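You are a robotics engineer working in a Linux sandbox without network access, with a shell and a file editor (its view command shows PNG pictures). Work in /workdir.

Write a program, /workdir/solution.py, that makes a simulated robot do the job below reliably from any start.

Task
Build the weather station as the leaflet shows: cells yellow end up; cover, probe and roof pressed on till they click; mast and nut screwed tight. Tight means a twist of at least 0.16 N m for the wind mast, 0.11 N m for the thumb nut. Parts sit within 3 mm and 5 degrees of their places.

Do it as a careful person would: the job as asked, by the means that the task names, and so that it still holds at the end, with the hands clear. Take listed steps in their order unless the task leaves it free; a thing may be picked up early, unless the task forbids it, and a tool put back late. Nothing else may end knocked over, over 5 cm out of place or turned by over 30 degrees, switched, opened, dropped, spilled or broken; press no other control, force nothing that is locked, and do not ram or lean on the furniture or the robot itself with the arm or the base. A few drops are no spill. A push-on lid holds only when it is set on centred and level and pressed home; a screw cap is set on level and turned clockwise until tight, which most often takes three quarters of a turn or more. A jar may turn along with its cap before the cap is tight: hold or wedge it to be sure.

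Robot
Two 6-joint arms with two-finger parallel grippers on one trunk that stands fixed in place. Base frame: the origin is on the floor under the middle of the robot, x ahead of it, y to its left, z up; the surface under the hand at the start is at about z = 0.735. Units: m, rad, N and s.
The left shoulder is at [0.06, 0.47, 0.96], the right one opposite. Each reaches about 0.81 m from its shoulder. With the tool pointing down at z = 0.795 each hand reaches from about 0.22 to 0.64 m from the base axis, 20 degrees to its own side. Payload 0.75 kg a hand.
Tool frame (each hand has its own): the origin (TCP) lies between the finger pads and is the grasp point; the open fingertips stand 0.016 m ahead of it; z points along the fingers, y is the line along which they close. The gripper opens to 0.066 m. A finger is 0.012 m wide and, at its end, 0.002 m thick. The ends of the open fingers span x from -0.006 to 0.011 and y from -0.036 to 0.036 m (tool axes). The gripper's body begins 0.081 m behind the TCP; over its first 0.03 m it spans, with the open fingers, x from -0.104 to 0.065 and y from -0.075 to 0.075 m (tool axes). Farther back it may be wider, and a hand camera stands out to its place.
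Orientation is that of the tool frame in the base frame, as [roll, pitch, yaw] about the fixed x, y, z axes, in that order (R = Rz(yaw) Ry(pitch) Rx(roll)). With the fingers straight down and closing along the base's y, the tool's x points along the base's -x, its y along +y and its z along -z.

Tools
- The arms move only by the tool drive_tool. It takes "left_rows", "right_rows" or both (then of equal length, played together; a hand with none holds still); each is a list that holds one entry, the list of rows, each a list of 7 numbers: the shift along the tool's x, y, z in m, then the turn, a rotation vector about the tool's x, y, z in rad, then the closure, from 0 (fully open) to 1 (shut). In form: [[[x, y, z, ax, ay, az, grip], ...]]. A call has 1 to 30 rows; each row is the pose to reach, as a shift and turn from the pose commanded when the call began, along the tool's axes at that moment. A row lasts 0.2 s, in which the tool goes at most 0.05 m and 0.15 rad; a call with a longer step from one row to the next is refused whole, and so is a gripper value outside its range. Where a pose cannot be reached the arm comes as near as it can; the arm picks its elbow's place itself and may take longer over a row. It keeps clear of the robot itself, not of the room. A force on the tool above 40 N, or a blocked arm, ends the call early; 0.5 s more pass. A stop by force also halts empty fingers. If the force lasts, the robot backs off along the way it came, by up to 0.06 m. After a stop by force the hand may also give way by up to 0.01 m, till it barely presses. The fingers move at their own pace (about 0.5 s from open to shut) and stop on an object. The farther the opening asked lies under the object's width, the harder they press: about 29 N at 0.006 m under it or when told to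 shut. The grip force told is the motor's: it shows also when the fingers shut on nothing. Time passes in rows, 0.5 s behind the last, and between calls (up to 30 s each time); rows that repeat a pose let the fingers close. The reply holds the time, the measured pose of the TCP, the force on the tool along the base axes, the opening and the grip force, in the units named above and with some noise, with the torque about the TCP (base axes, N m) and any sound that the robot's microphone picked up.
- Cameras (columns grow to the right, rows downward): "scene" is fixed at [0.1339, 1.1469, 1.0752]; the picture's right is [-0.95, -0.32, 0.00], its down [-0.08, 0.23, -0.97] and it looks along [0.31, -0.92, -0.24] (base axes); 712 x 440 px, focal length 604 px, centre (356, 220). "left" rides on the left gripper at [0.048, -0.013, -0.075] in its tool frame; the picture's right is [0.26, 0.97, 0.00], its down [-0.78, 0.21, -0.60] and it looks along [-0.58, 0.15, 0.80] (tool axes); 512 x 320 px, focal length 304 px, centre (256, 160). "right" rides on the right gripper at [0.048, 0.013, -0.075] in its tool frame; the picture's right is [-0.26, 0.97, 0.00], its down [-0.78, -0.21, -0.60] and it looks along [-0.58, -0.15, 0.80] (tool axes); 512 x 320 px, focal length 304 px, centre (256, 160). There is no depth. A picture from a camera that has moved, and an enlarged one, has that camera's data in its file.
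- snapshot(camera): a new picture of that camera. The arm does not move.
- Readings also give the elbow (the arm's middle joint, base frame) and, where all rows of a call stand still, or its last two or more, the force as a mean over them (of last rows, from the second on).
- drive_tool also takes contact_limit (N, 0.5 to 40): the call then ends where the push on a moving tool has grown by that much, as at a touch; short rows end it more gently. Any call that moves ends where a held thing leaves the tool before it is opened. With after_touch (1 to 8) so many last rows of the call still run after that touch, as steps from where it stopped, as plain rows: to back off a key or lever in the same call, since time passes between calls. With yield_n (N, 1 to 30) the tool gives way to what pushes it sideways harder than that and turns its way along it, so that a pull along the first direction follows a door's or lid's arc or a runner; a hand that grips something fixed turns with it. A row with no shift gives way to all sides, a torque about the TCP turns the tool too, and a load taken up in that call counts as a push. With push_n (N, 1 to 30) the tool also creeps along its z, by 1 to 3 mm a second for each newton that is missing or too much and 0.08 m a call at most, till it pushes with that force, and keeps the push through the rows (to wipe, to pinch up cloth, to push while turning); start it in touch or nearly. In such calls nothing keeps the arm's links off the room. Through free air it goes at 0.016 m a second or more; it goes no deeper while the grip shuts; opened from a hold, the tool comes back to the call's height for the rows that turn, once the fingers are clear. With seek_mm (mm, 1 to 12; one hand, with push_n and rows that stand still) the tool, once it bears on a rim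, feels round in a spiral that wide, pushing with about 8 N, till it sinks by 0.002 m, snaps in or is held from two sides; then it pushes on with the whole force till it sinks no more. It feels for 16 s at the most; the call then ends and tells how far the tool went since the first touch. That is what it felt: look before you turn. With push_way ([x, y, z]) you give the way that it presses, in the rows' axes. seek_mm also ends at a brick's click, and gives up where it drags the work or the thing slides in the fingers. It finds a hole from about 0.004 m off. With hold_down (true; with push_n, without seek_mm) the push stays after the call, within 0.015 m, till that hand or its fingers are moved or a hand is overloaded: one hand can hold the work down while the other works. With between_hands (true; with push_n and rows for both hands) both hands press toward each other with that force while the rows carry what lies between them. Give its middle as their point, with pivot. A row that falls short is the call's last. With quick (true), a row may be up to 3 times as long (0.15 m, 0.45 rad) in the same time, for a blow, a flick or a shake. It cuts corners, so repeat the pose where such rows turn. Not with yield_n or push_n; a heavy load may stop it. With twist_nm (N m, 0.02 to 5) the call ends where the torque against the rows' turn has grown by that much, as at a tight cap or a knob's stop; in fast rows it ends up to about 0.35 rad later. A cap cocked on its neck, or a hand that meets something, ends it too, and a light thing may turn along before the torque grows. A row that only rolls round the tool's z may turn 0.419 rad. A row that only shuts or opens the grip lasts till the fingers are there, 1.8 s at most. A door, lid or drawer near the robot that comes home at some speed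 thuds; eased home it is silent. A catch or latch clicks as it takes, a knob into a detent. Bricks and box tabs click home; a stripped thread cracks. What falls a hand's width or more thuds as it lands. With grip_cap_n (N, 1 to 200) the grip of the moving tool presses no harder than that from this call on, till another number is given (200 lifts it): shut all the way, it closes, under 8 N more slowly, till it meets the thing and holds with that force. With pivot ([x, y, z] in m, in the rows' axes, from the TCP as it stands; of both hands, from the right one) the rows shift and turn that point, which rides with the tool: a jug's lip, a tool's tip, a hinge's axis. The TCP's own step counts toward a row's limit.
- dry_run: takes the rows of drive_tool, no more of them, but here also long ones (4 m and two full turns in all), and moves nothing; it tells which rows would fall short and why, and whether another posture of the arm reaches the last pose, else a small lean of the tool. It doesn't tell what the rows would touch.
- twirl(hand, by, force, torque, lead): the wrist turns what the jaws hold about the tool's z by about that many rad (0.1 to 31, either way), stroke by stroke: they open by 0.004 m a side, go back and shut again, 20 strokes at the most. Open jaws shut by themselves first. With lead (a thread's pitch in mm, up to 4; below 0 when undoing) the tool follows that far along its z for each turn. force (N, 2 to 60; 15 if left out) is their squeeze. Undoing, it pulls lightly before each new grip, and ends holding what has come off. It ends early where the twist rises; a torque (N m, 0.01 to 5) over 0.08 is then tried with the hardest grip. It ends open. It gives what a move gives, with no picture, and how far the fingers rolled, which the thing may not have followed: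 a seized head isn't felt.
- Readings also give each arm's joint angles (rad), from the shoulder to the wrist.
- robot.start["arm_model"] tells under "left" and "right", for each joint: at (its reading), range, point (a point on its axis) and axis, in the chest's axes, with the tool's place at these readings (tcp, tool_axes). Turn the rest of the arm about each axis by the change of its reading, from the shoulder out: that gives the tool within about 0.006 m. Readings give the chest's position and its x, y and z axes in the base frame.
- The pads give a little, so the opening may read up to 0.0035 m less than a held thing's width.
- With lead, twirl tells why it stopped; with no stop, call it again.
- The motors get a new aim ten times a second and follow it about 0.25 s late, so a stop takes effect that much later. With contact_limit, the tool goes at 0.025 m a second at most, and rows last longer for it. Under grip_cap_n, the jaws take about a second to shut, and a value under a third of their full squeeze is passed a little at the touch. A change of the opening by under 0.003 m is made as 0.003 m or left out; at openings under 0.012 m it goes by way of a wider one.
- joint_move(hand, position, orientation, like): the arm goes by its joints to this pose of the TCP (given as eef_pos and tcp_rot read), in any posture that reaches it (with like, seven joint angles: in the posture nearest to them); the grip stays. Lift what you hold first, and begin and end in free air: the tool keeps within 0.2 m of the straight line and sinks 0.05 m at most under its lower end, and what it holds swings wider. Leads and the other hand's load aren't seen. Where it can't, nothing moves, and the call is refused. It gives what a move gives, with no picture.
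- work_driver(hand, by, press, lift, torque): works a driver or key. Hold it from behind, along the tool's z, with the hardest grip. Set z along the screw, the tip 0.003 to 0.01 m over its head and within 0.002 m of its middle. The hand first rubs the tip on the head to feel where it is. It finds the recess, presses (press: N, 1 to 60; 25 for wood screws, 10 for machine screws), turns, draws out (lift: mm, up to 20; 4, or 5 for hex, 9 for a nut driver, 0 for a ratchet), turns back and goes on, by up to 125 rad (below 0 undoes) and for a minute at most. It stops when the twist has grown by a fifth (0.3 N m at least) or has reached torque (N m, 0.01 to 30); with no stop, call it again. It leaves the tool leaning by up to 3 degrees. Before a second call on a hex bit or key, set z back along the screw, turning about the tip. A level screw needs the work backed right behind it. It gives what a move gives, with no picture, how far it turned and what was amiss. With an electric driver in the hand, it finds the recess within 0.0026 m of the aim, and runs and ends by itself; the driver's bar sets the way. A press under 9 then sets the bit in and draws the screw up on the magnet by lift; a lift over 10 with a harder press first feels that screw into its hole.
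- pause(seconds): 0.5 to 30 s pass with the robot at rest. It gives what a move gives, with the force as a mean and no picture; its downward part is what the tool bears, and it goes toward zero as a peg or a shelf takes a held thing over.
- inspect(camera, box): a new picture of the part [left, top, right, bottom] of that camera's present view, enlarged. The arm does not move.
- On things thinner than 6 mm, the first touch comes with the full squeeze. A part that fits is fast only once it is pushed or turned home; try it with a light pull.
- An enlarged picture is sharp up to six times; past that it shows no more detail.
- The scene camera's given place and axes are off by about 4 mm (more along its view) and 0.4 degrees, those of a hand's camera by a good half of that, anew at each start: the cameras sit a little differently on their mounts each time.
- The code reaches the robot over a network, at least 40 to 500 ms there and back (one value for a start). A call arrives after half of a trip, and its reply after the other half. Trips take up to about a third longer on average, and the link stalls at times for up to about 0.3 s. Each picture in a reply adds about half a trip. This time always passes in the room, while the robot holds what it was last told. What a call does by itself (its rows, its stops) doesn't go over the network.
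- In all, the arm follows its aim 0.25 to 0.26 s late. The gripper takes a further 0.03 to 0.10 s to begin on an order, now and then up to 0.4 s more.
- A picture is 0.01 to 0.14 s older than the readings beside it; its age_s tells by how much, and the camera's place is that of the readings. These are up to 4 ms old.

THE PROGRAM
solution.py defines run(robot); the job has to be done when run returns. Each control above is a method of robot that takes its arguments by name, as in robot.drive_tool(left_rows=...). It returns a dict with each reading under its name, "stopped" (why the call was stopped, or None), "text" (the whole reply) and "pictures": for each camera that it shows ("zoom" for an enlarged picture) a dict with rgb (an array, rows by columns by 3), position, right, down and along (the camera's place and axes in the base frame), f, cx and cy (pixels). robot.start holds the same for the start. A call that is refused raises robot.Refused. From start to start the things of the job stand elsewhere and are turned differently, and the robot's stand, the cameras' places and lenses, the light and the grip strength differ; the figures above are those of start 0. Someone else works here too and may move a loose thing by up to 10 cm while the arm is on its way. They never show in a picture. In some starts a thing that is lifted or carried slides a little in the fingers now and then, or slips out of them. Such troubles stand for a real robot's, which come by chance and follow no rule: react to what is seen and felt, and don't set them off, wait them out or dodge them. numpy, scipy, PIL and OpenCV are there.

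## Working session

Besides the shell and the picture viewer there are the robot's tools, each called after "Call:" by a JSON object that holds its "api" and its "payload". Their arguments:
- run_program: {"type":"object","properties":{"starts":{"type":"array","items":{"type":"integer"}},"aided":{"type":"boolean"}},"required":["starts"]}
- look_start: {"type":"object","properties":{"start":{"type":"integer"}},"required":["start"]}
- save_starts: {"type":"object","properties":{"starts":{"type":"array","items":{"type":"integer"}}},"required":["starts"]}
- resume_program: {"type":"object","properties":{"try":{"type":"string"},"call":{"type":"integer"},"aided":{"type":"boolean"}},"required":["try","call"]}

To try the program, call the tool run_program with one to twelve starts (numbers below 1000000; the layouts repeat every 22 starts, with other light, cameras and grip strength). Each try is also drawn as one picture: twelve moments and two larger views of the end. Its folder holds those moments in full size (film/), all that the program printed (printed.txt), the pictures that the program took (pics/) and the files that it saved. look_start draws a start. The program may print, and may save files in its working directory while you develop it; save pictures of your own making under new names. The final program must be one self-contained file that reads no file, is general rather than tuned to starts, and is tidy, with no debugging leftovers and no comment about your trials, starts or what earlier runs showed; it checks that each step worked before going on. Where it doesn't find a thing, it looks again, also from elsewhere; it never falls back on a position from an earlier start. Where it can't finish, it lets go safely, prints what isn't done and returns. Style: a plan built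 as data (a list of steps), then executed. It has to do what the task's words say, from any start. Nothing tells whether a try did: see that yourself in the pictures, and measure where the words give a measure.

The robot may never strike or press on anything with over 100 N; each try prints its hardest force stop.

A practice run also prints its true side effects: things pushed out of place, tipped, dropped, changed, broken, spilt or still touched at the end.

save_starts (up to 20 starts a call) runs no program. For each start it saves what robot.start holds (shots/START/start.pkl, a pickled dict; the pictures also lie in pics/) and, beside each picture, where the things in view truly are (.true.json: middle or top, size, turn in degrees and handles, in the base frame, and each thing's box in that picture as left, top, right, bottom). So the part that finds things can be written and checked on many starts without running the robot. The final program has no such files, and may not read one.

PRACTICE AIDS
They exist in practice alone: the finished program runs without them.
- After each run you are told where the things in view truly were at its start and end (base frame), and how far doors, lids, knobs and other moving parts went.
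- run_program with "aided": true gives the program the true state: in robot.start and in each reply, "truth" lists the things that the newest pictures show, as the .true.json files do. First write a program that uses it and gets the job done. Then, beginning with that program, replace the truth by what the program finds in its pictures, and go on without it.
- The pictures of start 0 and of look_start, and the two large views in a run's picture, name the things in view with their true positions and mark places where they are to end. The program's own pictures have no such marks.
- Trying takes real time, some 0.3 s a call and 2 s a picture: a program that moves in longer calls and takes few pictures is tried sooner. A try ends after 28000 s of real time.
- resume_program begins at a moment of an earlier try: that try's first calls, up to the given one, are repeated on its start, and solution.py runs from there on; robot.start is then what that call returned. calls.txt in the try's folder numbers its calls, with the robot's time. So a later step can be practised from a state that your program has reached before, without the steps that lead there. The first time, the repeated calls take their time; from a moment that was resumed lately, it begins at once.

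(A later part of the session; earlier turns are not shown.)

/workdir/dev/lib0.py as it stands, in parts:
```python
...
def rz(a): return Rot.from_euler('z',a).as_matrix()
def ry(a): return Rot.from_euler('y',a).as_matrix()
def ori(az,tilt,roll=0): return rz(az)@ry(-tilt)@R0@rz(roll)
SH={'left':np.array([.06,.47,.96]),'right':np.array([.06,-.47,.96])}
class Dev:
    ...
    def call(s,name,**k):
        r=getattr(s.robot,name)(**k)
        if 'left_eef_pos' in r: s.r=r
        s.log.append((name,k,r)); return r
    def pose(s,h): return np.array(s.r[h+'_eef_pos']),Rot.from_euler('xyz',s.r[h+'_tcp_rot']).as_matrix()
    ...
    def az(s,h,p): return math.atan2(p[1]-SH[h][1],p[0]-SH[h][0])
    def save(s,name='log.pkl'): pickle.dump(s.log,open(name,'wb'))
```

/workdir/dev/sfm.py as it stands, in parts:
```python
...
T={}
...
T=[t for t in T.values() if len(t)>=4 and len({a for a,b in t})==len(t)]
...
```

```bash
cd /workdir; cat > dev/fit1.py <<'E'
import sys,pickle,numpy as np
from scipy.spatial.transform import Rotation as Rot
from scipy.optimize import least_squares
np.set_printoptions(suppress=True,precision=2,linewidth=150)
def rv(v): return Rot.from_rotvec(v).as_matrix()
for run in sys.argv[1:]:
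  out,X=pickle.load(open(run+'/sfm.pkl','rb')); st=pickle.load(open(run+'/log.pkl','rb'))[0][2]
  out=[o for o in out if o['n']>150]
  IDX=[0,1,3,4,5,6]
  def fk(h,q):
    m=st['arm_model'][h];R=np.eye(3);t=np.zeros(3);ax=[];pt=[]
    for i in IDX:
        a=np.array(m['axis'][i]);a/=np.linalg.norm(a);p=np.array(m['point'][i])
        ax.append(R@a);pt.append(R@p+t+[0,0,.96])
        Q=rv(a*(q[i]-m['at'][i]));t=t+R@(p-Q@p);R=R@Q
    return R@m['tcp']+t+[0,0,.96],R@np.array(m['tool_axes']).T,np.array(ax),np.array(pt)
  for o in out:
    h=o['h'];o['q']=np.array(o['r'][h+'_joint angles']);o['p'],o['Rt'],o['ax'],o['pt']=fk(h,o['q'])
    o['pr']=np.array(o['r'][h+'_eef_pos']);o['Rr']=Rot.from_euler('xyz',o['r'][h+'_tcp_rot']).as_matrix()
  print('fk vs read',np.abs([o['p']-o['pr'] for o in out]).max(0)*1e3,np.degrees(np.abs([Rot.from_matrix(o['Rt']@o['Rr'].T).as_rotvec() for o in out]).max(0)))
  def res(x,sel,ret=False):
    z=np.zeros(7+2*30);z[sel]=x;G=rv(z[:3]);e=[]
    for o in out:
        y=z[7:37] if o['h']=='left' else z[37:]
        C=o['Cs'].copy();R=o['Rs'].copy()
        C=C+o['Rr']@y[6:9]+np.cross(o['Rr']@y[9:12],C-o['pr']);R=rv(o['Rr']@y[9:12])@R
        lev=[np.cross(o['pt'][4]+.05*o['Rr'][:,2]-o['pt'][j],[0,0,-1])@o['ax'][j] for j in range(6)]
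        F=np.array(o['r'][o['h']+'_ft_force']);M=np.array(o['r'][o['h']+'_torque'])
        for j in range(5,-1,-1):
            tau=(np.cross(o['pr']-o['pt'][j],F)+M)@o['ax'][j]
            Q=rv(o['ax'][j]*(y[j]+y[12+j]*lev[j]+y[18+j]*tau));C=o['pt'][j]+Q@(C-o['pt'][j]);R=Q@R
        C=C+y[24:27];Q=rv(y[27:30]);R=Q@R
        c0=np.array([.6,.1,.8]);Ct=c0+(1+z[6])*G@(o['C']-c0)+z[3:6];Rt=G@o['R']
        e.append(np.r_[(Ct-C)*1e3,np.degrees(Rot.from_matrix(Rt@R.T).as_rotvec())*5])
    e=np.array(e)
    if ret: return e,z
    return np.r_[e.ravel(),x*3]
  def both(l): return list(range(7))+[7+i for i in l]+[37+i for i in l]
  for name,l in [('tool',range(6,12)),('joints',range(6)),('joints+tool',range(12)),('+sag',[*range(12),13,14,15,16]),('+fric',[*range(12),13,14,15,16,*range(18,24)]),('+base',[*range(12),13,14,15,16,*range(18,30)])]:
    sel=both(l);s=least_squares(res,np.zeros(len(sel)),args=(sel,),max_nfev=6);e,z=res(s.x,sel,True)
    print(name,'rms mm',e[:,:3].std(0),'deg',e[:,3:].std(0)/5,'gauge',np.degrees(z[:3]),z[3:7]*1e3)
    for y in (z[7:37],z[37:]): print('   dq',np.degrees(y[:6]),'t',y[6:9]*1e3,np.degrees(y[9:12]),*(('sag',np.degrees(y[12:18])) if y[13] else ()),*(('fr',np.degrees(y[18:24])) if y[19] else ()))
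E
python3 dev/fit1.py runs/004_start0 runs/004_start1
```

```text
fk vs read [0.53 0.86 0.91] [0.13 0.15 0.14]
tool rms mm [1.21 1.5  1.92] deg [0.75 1.23 0.85] gauge [-0.5   0.25 -0.35] [-1.98 -2.08 -1.44 -0.54]
   dq [0. 0. 0. 0. 0. 0.] t [ 3.37 -1.99  3.12] [-0.7   1.36  3.71]
   dq [0. 0. 0. 0. 0. 0.] t [ 0.49 -2.69 -1.27] [2.76 1.34 1.72]
joints rms mm [0.6  0.74 0.63] deg [0.14 0.09 0.06] gauge [ 0.36 -0.21 -0.54] [-1.49  2.64  0.72 -3.61]
   dq [ 0.91  0.53 -0.75 -2.66  1.99 -2.14] t [0. 0. 0.] [0. 0. 0.]
   dq [ 1.33  0.1   0.4  -3.38 -0.33  4.06] t [0. 0. 0.] [0. 0. 0.]
joints+tool rms mm [0.41 0.35 0.48] deg [0.06 0.04 0.05] gauge [ 0.18 -0.   -0.33] [-3.52  3.18  2.21 -3.7 ]
   dq [ 0.74  0.47 -0.68 -2.7   1.91  1.14] t [ 1.79 -2.   -1.87] [0.35 0.22 3.19]
   dq [ 1.38  0.25  0.01 -3.21  0.18 -2.37] t [-1.36 -0.68 -2.09] [0.17 0.01 6.21]
+sag rms mm [0.41 0.34 0.47] deg [0.06 0.05 0.05] gauge [ 0.21  0.   -0.31] [-3.58  3.7   2.2  -3.66]
   dq [ 0.72  0.3  -0.39 -2.73  1.95  1.16] t [ 1.89 -1.93 -1.77] [0.36 0.23 3.2 ] sag [ 0.    0.29 -0.93  6.58 -0.4   0.  ]
   dq [ 1.39  0.35 -0.55 -3.19  0.17 -2.12] t [-1.46 -0.68 -2.08] [0.16 0.01 5.96] sag [ 0.   -0.17  1.76 -1.05 -1.3   0.  ]
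+fric rms mm [0.41 0.33 0.43] deg [0.06 0.05 0.05] gauge [ 0.22  0.03 -0.3 ] [-3.54  3.87  1.82 -3.58]
   dq [ 0.7   0.29 -0.34 -2.73  1.93  0.48] t [ 1.94 -1.97 -1.77] [0.37 0.24 2.52] sag [ 0.    0.42 -1.03  6.16 -0.93  0.  ] fr [ 0.03 -0.02 -0.   -0.01  0.01 -0.37]
   dq [ 1.39  0.39 -0.6  -3.18  0.14 -2.14] t [-1.47 -0.79 -2.03] [0.15 0.01 5.96] sag [ 0.   -0.18  1.93 -0.97 -1.39  0.  ] fr [-0.03  0.01 -0.01  0.03  0.01  0.  ]
+base rms mm [0.28 0.33 0.36] deg [0.03 0.04 0.03] gauge [ 0.18 -0.07 -0.39] [-1.57  1.52  2.81 -4.58]
   dq [ 0.65 -0.03 -0.24 -2.73  1.79 -1.45] t [ 1.93 -0.8  -2.8 ] [ 0.39 -0.01  0.76] sag [ 0.    0.56 -1.18  2.84 -2.38  0.  ] fr [ 0.04 -0.02  0.   -0.03 -0.01 -0.22]
   dq [ 1.1   0.17 -0.1  -3.22  0.22 -1.28] t [-0.64 -2.28 -2.29] [ 0.16 -0.06  4.98] sag [ 0.   -0.04  0.33 -0.64  0.1   0.  ] fr [-0.02  0.   -0.    0.04  0.01 -0.07]
fk vs read [0.61 0.56 0.77] [0.14 0.14 0.14]
tool rms mm [1.25 0.97 1.32] deg [0.29 0.26 0.28] gauge [ 0.83 -0.04  0.21] [-2.89  5.34  5.85 -7.82]
   dq [0. 0. 0. 0. 0. 0.] t [ 0.51  3.55 -7.16] [ 0.36  0.48 -6.41]
   dq [0. 0. 0. 0. 0. 0.] t [-1.52  0.7   2.07] [ 0.06 -0.59  3.27]
joints rms mm [0.71 0.48 0.46] deg [0.08 0.06 0.04] gauge [0.11 0.12 0.27] [-4.89  0.12  6.19 -6.89]
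   dq [-0.53 -0.71 -0.19  1.64  1.18  5.46] t [0. 0. 0.] [0. 0. 0.]
   dq [ 0.09 -0.3  -0.08 -0.45  0.38  3.28] t [0. 0. 0.] [0. 0. 0.]
joints+tool rms mm [0.24 0.18 0.25] deg [0.02 0.04 0.03] gauge [0.21 0.12 0.29] [-5.93  4.24  7.78 -7.12]
   dq [-0.68 -0.64 -0.15  1.54  1.14  0.41] t [ 1.77  1.67 -3.19] [ 0.07 -0.02 -4.94]
   dq [ 0.21 -0.35 -0.4  -0.33  0.91  0.56] t [-2.65  1.79  1.42] [ 0.11 -0.22  2.81]
+sag rms mm [0.25 0.18 0.25] deg [0.02 0.03 0.03] gauge [0.21 0.12 0.29] [-5.93  4.37  7.73 -7.17]
   dq [-0.69 -0.68 -0.18  1.53  1.14  0.38] t [ 1.78  1.69 -3.13] [ 0.07 -0.02 -4.98] sag [ 0.    0.06  0.17 -1.85 -0.14  0.  ]
   dq [ 0.21 -0.29 -0.22 -0.32  0.88  0.74] t [-2.65  1.81  1.47] [ 0.11 -0.23  2.63] sag [ 0.   -0.1  -0.62 -0.09  1.62  0.  ]
+fric rms mm [0.24 0.18 0.24] deg [0.02 0.03 0.03] gauge [0.22 0.11 0.3 ] [-5.91  4.47  7.75 -7.16]
   dq [-0.69 -0.69 -0.17  1.53  1.15  0.42] t [ 1.8   1.71 -3.11] [ 0.07 -0.02 -4.93] sag [ 0.    0.07  0.15 -1.35 -0.28  0.  ] fr [ 0.   -0.    0.    0.04 -0.   -0.29]
   dq [ 0.22 -0.29 -0.22 -0.33  0.88  0.74] t [-2.69  1.79  1.47] [ 0.11 -0.23  2.63] sag [ 0.   -0.09 -0.64 -0.05  1.57  0.  ] fr [-0.02  0.   -0.    0.    0.   -0.06]
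+base rms mm [0.24 0.18 0.24] deg [0.02 0.03 0.03] gauge [ 0.22  0.12 -0.06] [-3.55  0.67  4.94 -7.03]
   dq [-0.3  -0.64 -0.19  1.51  1.16  0.31] t [ 1.74  1.47 -3.02] [ 0.03 -0.01 -5.02] sag [ 0.    0.03  0.19 -1.22 -0.34  0.  ] fr [ 0.   -0.    0.    0.03 -0.   -0.23]
   dq [-0.13 -0.25 -0.2  -0.34  0.9   0.75] t [-2.67  1.82  1.62] [ 0.11 -0.18  2.7 ] sag [ 0.   -0.11 -0.71 -0.2   1.64  0.  ] fr [-0.02  0.   -0.    0.01  0.   -0.05]
```

```bash
cd /workdir
cat > dev/kin.py <<'E'
L1,L2,L3,BEND=0.30594,0.3,0.1997,0.19740
def rx(a): return Rot.from_euler('x',a).as_matrix()
FLANGE=np.array([[0,0,1.],[0,1,0],[-1,0,0]])
def fk(h,q):
    A=rz(q[0]);u=q[1]+BEND;f=q[1]+q[2]
    W=SH[h]+A@np.array([L1*np.sin(u)+L2*np.sin(f),0,L1*np.cos(u)+L2*np.cos(f)])
    R=A@ry(f)@rz(q[3])@ry(q[4])@rz(q[5])
    return W+L3*R[:,2],R
def ik(h,p,R):
    W=p-L3*R[:,2]-SH[h];a=math.atan2(W[1],W[0]);d=np.linalg.norm(W)
    u=math.atan2(math.hypot(W[0],W[1]),W[2])-math.acos(min(1,(L1*L1+d*d-L2*L2)/(2*L1*d)))
    f=math.atan2(math.hypot(W[0],W[1])-L1*math.sin(u),W[2]-L1*math.cos(u))
    M=(rz(a)@ry(f)).T@R
    return np.array([a,u-BEND,f-u+BEND,math.atan2(M[1,2],M[0,2]),math.acos(M[2,2]),math.atan2(M[2,1],-M[2,0])])
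E
cat > dev/e2.py <<'E'
def run(robot):
    D=Dev(robot); out=[]
    h='left'; cmd=list(D.pose(h))
    def rows(ps,g=0):
        rs=[[*(cmd[1].T@(p-cmd[0])),*Rot.from_matrix(cmd[1].T@R).as_rotvec(),g] for p,R in ps]
        cmd[:]=ps[-1]
        return D.call('drive_tool',**{h+'_rows':[rs]})
    def goq(q,n=1,tag=''):
        q0=ik(h,*cmd); r=rows([fk(h,q0+(q-q0)*(i+1)/n) for i in range(n)])
        out.append((tag,r['clock'],q,ik(h,*D.pose(h)),r[h+'_ft_force'],r[h+'_torque']))
    print(ik(h,*D.pose(h)),D.r[h+'_joint angles'])
    for p,t in (([.40,.35,.88],0),([.54,.05,.93],.8)):
        q=ik(h,np.array(p),ori(D.az(h,p),t))
        if t: goq(ik(h,np.array([.45,.2,1.02]),ori(D.az(h,p),.4)),12,'move')
        goq(q,12,'move')
        for i in range(4): goq(q,1,'hold')
        for k in list(range(1,9))+list(range(7,-9,-1))+list(range(-7,1)): goq(q+k*.003,1,'stair')
        for a0,n in ((.02,8),(.02,14),(.015,8)):
            r=rows([fk(h,q+a0*(1-i/n)*(-1)**i) for i in range(n+1)])
            out.append(('dith',r['clock'],q,ik(h,*D.pose(h)),r[h+'_ft_force'],r[h+'_torque']))
            goq(q+.02,2,'off')
            r=rows([fk(h,q+a0*(1-i/n)*(-1)**i) for i in range(n+1) for _ in (0,1)])
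            out.append(('dith2',r['clock'],q,ik(h,*D.pose(h)),r[h+'_ft_force'],r[h+'_torque']))
            goq(q+.02,2,'off')
    goq(ik(h,np.array([.45,.2,1.02]),ori(D.az(h,p),.4)),12,'move')
    goq(ik(h,np.array([.2,.3,.9]),ori(0,0)),16,'move')
    for g in (0,.25,.5,.75,1):
        r=rows([tuple(cmd)]*3,g); print(g,r['left_width'],r['left_grip_force']); D.call('snapshot',camera='left')
    pickle.dump(out,open('out.pkl','wb')); D.save()
E
cat dev/lib0.py dev/kin.py dev/e2.py > solution.py
```

```text
(no output)
```

Call:
{"api": "run_program", "payload": {"starts": [0], "aided": true}}

```text
start 0: the program crashed; ended at 93 s after 88 calls; force stops 0; side effects: none; picture: runs/005_start0/film.png
truly, at the start (base frame, m): penlight cell middle [0.611, 0.104, 0.769], turned 56.0 degrees; penlight cell middle [0.583, 0.55, 0.769], turned -136.0 degrees; shield louvre middle [0.386, 0.139, 0.75], turned 74.0 degrees; shield louvre middle [0.378, 0.513, 0.748], turned 134.0 degrees; shield louvre middle [0.437, 0.35, 0.75], turned -40.0 degrees; shield louvre middle [0.49, 0.538, 0.75], turned -93.0 degrees; rain tube middle [0.448, 0.035, 0.779], turned -173.0 degrees; rain funnel middle [0.408, -0.314, 0.751], turned 87.0 degrees; cup rotor middle [0.675, -0.259, 0.759], turned 128.0 degrees; spacer ring middle [0.54, -0.285, 0.745], turned -169.0 degrees; wind vane middle [0.645, -0.026, 0.764], turned -90.0 degrees; cell cover middle [0.548, 0.616, 0.754], turned -40.0 degrees; temperature probe middle [0.63, 0.365, 0.786], turned -90.0 degrees; shield roof middle [0.557, 0.361, 0.753], turned 121.0 degrees; wind mast middle [0.54, -0.075, 0.834], turned -90.0 degrees; thumb nut middle [0.396, -0.06, 0.752], turned 40.0 degrees
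truly, at the end (base frame, m): penlight cell middle [0.611, 0.104, 0.769], turned 56.0 degrees; penlight cell middle [0.583, 0.55, 0.769], turned -136.0 degrees; shield louvre middle [0.386, 0.139, 0.75], turned 74.0 degrees; shield louvre middle [0.378, 0.513, 0.748], turned 134.0 degrees; shield louvre middle [0.437, 0.35, 0.75], turned -40.0 degrees; shield louvre middle [0.49, 0.538, 0.75], turned -93.0 degrees; rain tube middle [0.448, 0.035, 0.779], turned -173.0 degrees; rain funnel middle [0.408, -0.314, 0.751], turned 87.0 degrees; cup rotor middle [0.675, -0.259, 0.759], turned 128.0 degrees; spacer ring middle [0.54, -0.285, 0.745], turned -169.0 degrees; wind vane middle [0.645, -0.026, 0.764], turned -90.0 degrees; cell cover middle [0.548, 0.616, 0.754], turned -40.0 degrees; temperature probe middle [0.63, 0.365, 0.786], turned -90.0 degrees; shield roof middle [0.557, 0.361, 0.753], turned 121.0 degrees; wind mast middle [0.54, -0.075, 0.834], turned -90.0 degrees; thumb nut middle [0.396, -0.06, 0.752], turned 40.0 degrees
[-5.30477765e-01  1.81606513e-01  1.53152055e+00  3.57878483e-04
  1.44488823e+00 -5.28872818e-01] [0.531, 0.183, 0.0, 1.529, 0.0, 1.445, 0.527]
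Traceback (most recent call last):
  File "solution.py", line 61, in run
    r=rows([fk(h,q+a0*(1-i/n)*(-1)**i) for i in range(n+1)])
  File "solution.py", line 49, in rows
    return D.call('drive_tool',**{h+'_rows':[rs]})
           ~~~~~~^^^^^^^^^^^^^^^^^^^^^^^^^^^^^^^^^
  File "solution.py", line 12, in call
    r=getattr(s.robot,name)(**k)
Refused: row 2 steps farther than a row can; nothing moved
```

```bash
cd /workdir; sed -i 's/q+a0\*(1-i\/n)\*(-1)\*\*i/q+a0*S*(1-i\/n)*(-1)**i/; s/^def run(robot):/S=np.array([1,1,-1,1,1,-1.])\ndef run(robot):/' dev/e2.py; cat dev/lib0.py dev/kin.py dev/e2.py > solution.py
```

```text
(no output)
```

Call:
{"api": "run_program", "payload": {"starts": [0], "aided": true}}

```text
start 0: the program ran to its end; ended at 135 s after 111 calls; force stops 0; side effects: none; picture: runs/006_start0/film.png
truly, at the start (base frame, m): penlight cell middle [0.611, 0.104, 0.769], turned 56.0 degrees; penlight cell middle [0.583, 0.55, 0.769], turned -136.0 degrees; shield louvre middle [0.386, 0.139, 0.75], turned 74.0 degrees; shield louvre middle [0.378, 0.513, 0.748], turned 134.0 degrees; shield louvre middle [0.437, 0.35, 0.75], turned -40.0 degrees; shield louvre middle [0.49, 0.538, 0.75], turned -93.0 degrees; rain tube middle [0.448, 0.035, 0.779], turned -173.0 degrees; rain funnel middle [0.408, -0.314, 0.751], turned 87.0 degrees; cup rotor middle [0.675, -0.259, 0.759], turned 128.0 degrees; spacer ring middle [0.54, -0.285, 0.745], turned -169.0 degrees; wind vane middle [0.645, -0.026, 0.764], turned -90.0 degrees; cell cover middle [0.548, 0.616, 0.754], turned -40.0 degrees; temperature probe middle [0.63, 0.365, 0.786], turned -90.0 degrees; shield roof middle [0.557, 0.361, 0.753], turned 121.0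 degrees; wind mast middle [0.54, -0.075, 0.834], turned -90.0 degrees; thumb nut middle [0.396, -0.06, 0.752], turned 40.0 degrees
truly, at the end (base frame, m): penlight cell middle [0.611, 0.104, 0.769], turned 56.0 degrees; penlight cell middle [0.583, 0.55, 0.769], turned -136.0 degrees; shield louvre middle [0.386, 0.139, 0.75], turned 74.0 degrees; shield louvre middle [0.378, 0.513, 0.748], turned 134.0 degrees; shield louvre middle [0.437, 0.35, 0.75], turned -40.0 degrees; shield louvre middle [0.49, 0.538, 0.75], turned -93.0 degrees; rain tube middle [0.448, 0.035, 0.779], turned -173.0 degrees; rain funnel middle [0.408, -0.314, 0.751], turned 87.0 degrees; cup rotor middle [0.675, -0.259, 0.759], turned 128.0 degrees; spacer ring middle [0.54, -0.285, 0.745], turned -169.0 degrees; wind vane middle [0.645, -0.026, 0.764], turned -90.0 degrees; cell cover middle [0.548, 0.616, 0.754], turned -40.0 degrees; temperature probe middle [0.63, 0.365, 0.786], turned -90.0 degrees; shield roof middle [0.557, 0.361, 0.753], turned 121.0 degrees; wind mast middle [0.54, -0.075, 0.834], turned -90.0 degrees; thumb nut middle [0.396, -0.06, 0.752], turned 40.0 degrees
[-5.30477765e-01  1.81606513e-01  1.53152055e+00  3.57878483e-04
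  1.44488823e+00 -5.28872818e-01] [0.531, 0.183, 0.0, 1.529, 0.0, 1.445, 0.527]
0 0.066 0.1
0.25 0.0501 0.0
0.5 0.033 0.0
0.75 0.017 0.1
1 0.0 22.6
```

```bash
cd /workdir; python3 -c "
import pickle,numpy as np
np.set_printoptions(suppress=True,precision=1,linewidth=150)
o=pickle.load(open('runs/006_start0/out.pkl','rb'))
q0=None
for k,(t,c,q,m,f,tq) in enumerate(o):
    if t=='move': q0=q
    if t=='off' or (t=='stair' and k%2): continue
    print(t,c,'cmd %.0f'%((q-q0)[0]*1e3),'meas',(m-q0)*1e3,f)
"
```

```text
move 3.0 cmd 0 meas [-4.4  7.9 -3.  -2.   2.1 -6. ] [9.8, -4.5, -1.7]
hold 3.7 cmd 0 meas [-4.2  7.7 -2.3 -2.   1.6 -5.8] [10.9, -5.3, -1.9]
hold 4.5 cmd 0 meas [-4.2  7.7 -2.3 -2.   1.6 -5.8] [11.2, -4.9, -2.8]
hold 5.2 cmd 0 meas [-4.2  7.7 -2.3 -2.   1.6 -5.8] [9.9, -4.9, -2.2]
hold 6.0 cmd 0 meas [-4.2  7.7 -2.3 -2.   1.6 -5.8] [10.8, -4.4, -2.1]
stair 7.5 cmd 6 meas [ 5.4  7.9  1.9 -0.6  0.2  8.1] [5.7, -2.5, 0.1]
stair 8.9 cmd 12 meas [10.6  8.6  4.2  4.6  5.2 12.4] [3.5, -2.0, 2.0]
stair 10.4 cmd 18 meas [14.5 12.5 12.8 11.3 14.5 16.7] [-0.5, -1.3, 1.5]
stair 11.9 cmd 24 meas [21.3 16.9 20.6 21.  20.  25.3] [-1.1, 0.8, 0.9]
stair 13.4 cmd 18 meas [21.1 16.5 21.  18.3 19.  22.6] [-0.4, 0.7, -0.3]
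stair 15.1 cmd 12 meas [12.9 15.6 17.9 11.3 13.4 13.1] [-3.9, 1.1, -3.1]
stair 16.6 cmd 6 meas [ 7.3 16.2  8.   4.7  8.8  8. ] [1.0, 0.6, -3.3]
stair 18.1 cmd 0 meas [-0.6 16.8  1.1  0.5  5.1  0.4] [0.0, -0.3, -6.8]
stair 19.6 cmd -6 meas [ -0.9   8.3  -1.2 -10.3  -2.1   2.1] [0.6, -0.2, -6.5]
stair 21.1 cmd -12 meas [ -7.5   0.8  -7.3 -15.   -9.5  -2.8] [4.3, -0.5, -4.8]
stair 22.7 cmd -18 meas [-11.1  -5.  -10.1 -23.  -17.1  -7.8] [2.2, -0.5, -5.9]
stair 24.4 cmd -24 meas [-17.7  -8.9 -20.1 -29.2 -18.5 -15.8] [1.5, 0.4, -5.9]
stair 25.9 cmd -18 meas [-17.4 -11.8 -19.5 -28.3 -18.1 -10. ] [4.0, -0.8, -3.4]
stair 27.4 cmd -12 meas [-12.1 -10.4 -14.4 -20.2 -17.5 -10.3] [6.0, -2.0, 0.3]
stair 28.9 cmd -6 meas [ -4.5 -11.7  -8.1 -15.1 -15.2   5.3] [2.9, -1.5, 1.9]
stair 30.4 cmd 0 meas [ -5.  -10.1  -4.8  -2.   -8.1   4.5] [0.3, -0.7, 2.8]
dith 32.7 cmd 0 meas [-0.   4.3 -0.2 -7.9 -2.   9.6] [5.2, -1.8, -0.4]
dith2 37.8 cmd 0 meas [-0.2  6.5 -0.1 -6.7 -2.3  6.9] [1.7, -1.0, -4.2]
dith 42.3 cmd 0 meas [-0.2  6.4 -3.2 -4.3  0.8  1.5] [5.1, -1.4, -0.4]
dith2 49.8 cmd 0 meas [-1.6  0.8  3.3 -1.9 -1.1  1.7] [-1.0, 0.4, -0.9]
dith 53.1 cmd 0 meas [ 0.7 10.3  0.8 -4.3  0.9  2.4] [4.3, -0.9, -3.7]
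dith2 58.3 cmd 0 meas [-1.7  1.1 -0.7 -1.9 -2.3 -1.4] [0.3, -0.2, -0.1]
move 62.2 cmd 0 meas [ -2.8  12.1  16.5   8.8  -4.6 -10.6] [1.3, -0.8, -4.9]
move 65.2 cmd 0 meas [ 1.7 -7.2  8.5  1.5 12.7 -0.3] [-9.9, 9.4, -0.2]
hold 65.9 cmd 0 meas [ 1.1 -6.7  7.7  7.5 12.  -6.2] [-8.9, 9.3, 1.5]
hold 66.7 cmd 0 meas [ 1.1 -6.7  7.7  7.5 12.  -6.2] [-10.0, 9.6, 1.0]
hold 67.4 cmd 0 meas [ 1.1 -6.7  7.7  7.5 12.  -6.2] [-10.6, 9.6, 1.0]
hold 68.2 cmd 0 meas [ 1.1 -6.7  7.7  7.5 12.  -6.2] [-10.2, 8.9, 0.7]
stair 69.9 cmd 6 meas [ 1.5  4.9  5.1 15.7 12.9 -4.9] [-7.1, 5.0, 1.3]
stair 71.4 cmd 12 meas [ 9.3  8.6  4.5 16.5 20.3 16. ] [0.6, -1.3, 4.1]
stair 72.9 cmd 18 meas [15.2 13.  12.1 19.2 22.2 15.3] [-3.3, 2.1, 2.1]
stair 74.3 cmd 24 meas [22.7 20.4 20.8 17.8 22.4 31.6] [2.3, -2.1, 2.9]
stair 75.8 cmd 18 meas [22.2 19.6 22.7 14.1 23.5 32.4] [-8.9, 7.6, -1.0]
stair 77.3 cmd 12 meas [15.2 20.9 18.3 20.1 15.2 12.5] [-2.5, 1.8, -1.0]
stair 78.8 cmd 6 meas [ 5.8 19.3 10.5 24.4 14.  -6.7] [-1.7, 2.4, -5.3]
stair 80.3 cmd 0 meas [ -2.1  20.4   3.   17.1  12.7 -15.9] [-0.4, 0.7, -5.0]
stair 81.8 cmd -6 meas [-3.3 20.4 -5.9 -4.1  5.5 -2.3] [0.4, -1.3, -7.6]
stair 83.3 cmd -12 meas [ -9.2  14.2  -8.1  -5.6   1.7 -12. ] [3.0, -1.1, -6.0]
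stair 84.8 cmd -18 meas [-14.8   9.8 -19.1  -8.   -1.2 -21.6] [1.4, -0.6, -5.7]
stair 86.3 cmd -24 meas [-22.7   2.1 -19.9  -3.9 -10.3 -39.7] [4.1, -1.9, -5.9]
stair 87.8 cmd -18 meas [-20.5   1.7 -17.8 -22.7 -18.6  -9. ] [12.9, -11.5, -1.7]
stair 89.4 cmd -12 meas [-13.7   1.4 -18.3 -12.7  -8.4  -9.3] [7.7, -8.6, -1.7]
stair 91.1 cmd -6 meas [ -8.1   1.2  -4.6  -1.8 -10.7  -9.5] [1.7, -2.1, -2.2]
stair 92.6 cmd 0 meas [-2.   2.4 -6.2  2.7 -0.3 -4. ] [2.8, -2.4, 1.9]
dith 95.0 cmd 0 meas [  0.3   6.    5.9  13.1   4.1 -10.6] [-5.9, 6.7, -3.0]
dith2 100.0 cmd 0 meas [ -1.7  11.2  -1.4  16.6   3.2 -15.2] [1.5, -1.5, -3.3]
dith 104.5 cmd 0 meas [ 2.  15.8 -1.   4.3  5.1  3. ] [4.0, -2.5, -3.1]
dith2 112.0 cmd 0 meas [ 0.6 13.4 -5.  -1.9 13.5  4.1] [0.4, -0.8, -2.2]
dith 115.5 cmd 0 meas [ 0.8 14.   1.   2.5  0.9  2.4] [0.1, -0.3, -2.3]
dith2 120.7 cmd 0 meas [ 0.1 14.  -2.   3.7  8.   0.8] [1.7, -2.3, -1.2]
move 124.8 cmd 0 meas [-1.6 15.3 -6.7  2.3 -7.  -1.5] [10.0, -5.8, 0.6]
move 128.6 cmd 0 meas [ 5.3  2.1 -5.8  5.8  1.8  1.7] [5.4, -6.0, 0.3]
```

```bash
cd /workdir; python3 -c "
from PIL import Image; import numpy as np,glob,pickle
f=sorted(glob.glob('runs/006_start0/pics/*left.png'))[1:]
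a=[np.array(Image.open(x)) for x in f]
a=[(255*(x/255.)**.5).astype(np.uint8) for x in a]
im=np.vstack([np.hstack(a[:2]),np.hstack([a[2],a[4]])])
Image.fromarray(im).save('pics/a.png')
log=pickle.load(open('runs/006_start0/log.pkl','rb'))
q=np.array([r['left_joint angles'] for n,k,r in log if 'left_joint angles' in r])
print(np.unique(q[5:45,0]),np.unique(q[5:45,1]))
"
```

```text
[0.318 0.319 0.321 0.325 0.326 0.328 0.332 0.333 0.339 0.34  0.344 0.347
 0.349 0.351 0.353 0.354 0.356 0.358] [0.162 0.164 0.166 0.169 0.173 0.175 0.178 0.18  0.182 0.185 0.187 0.19 ]
```

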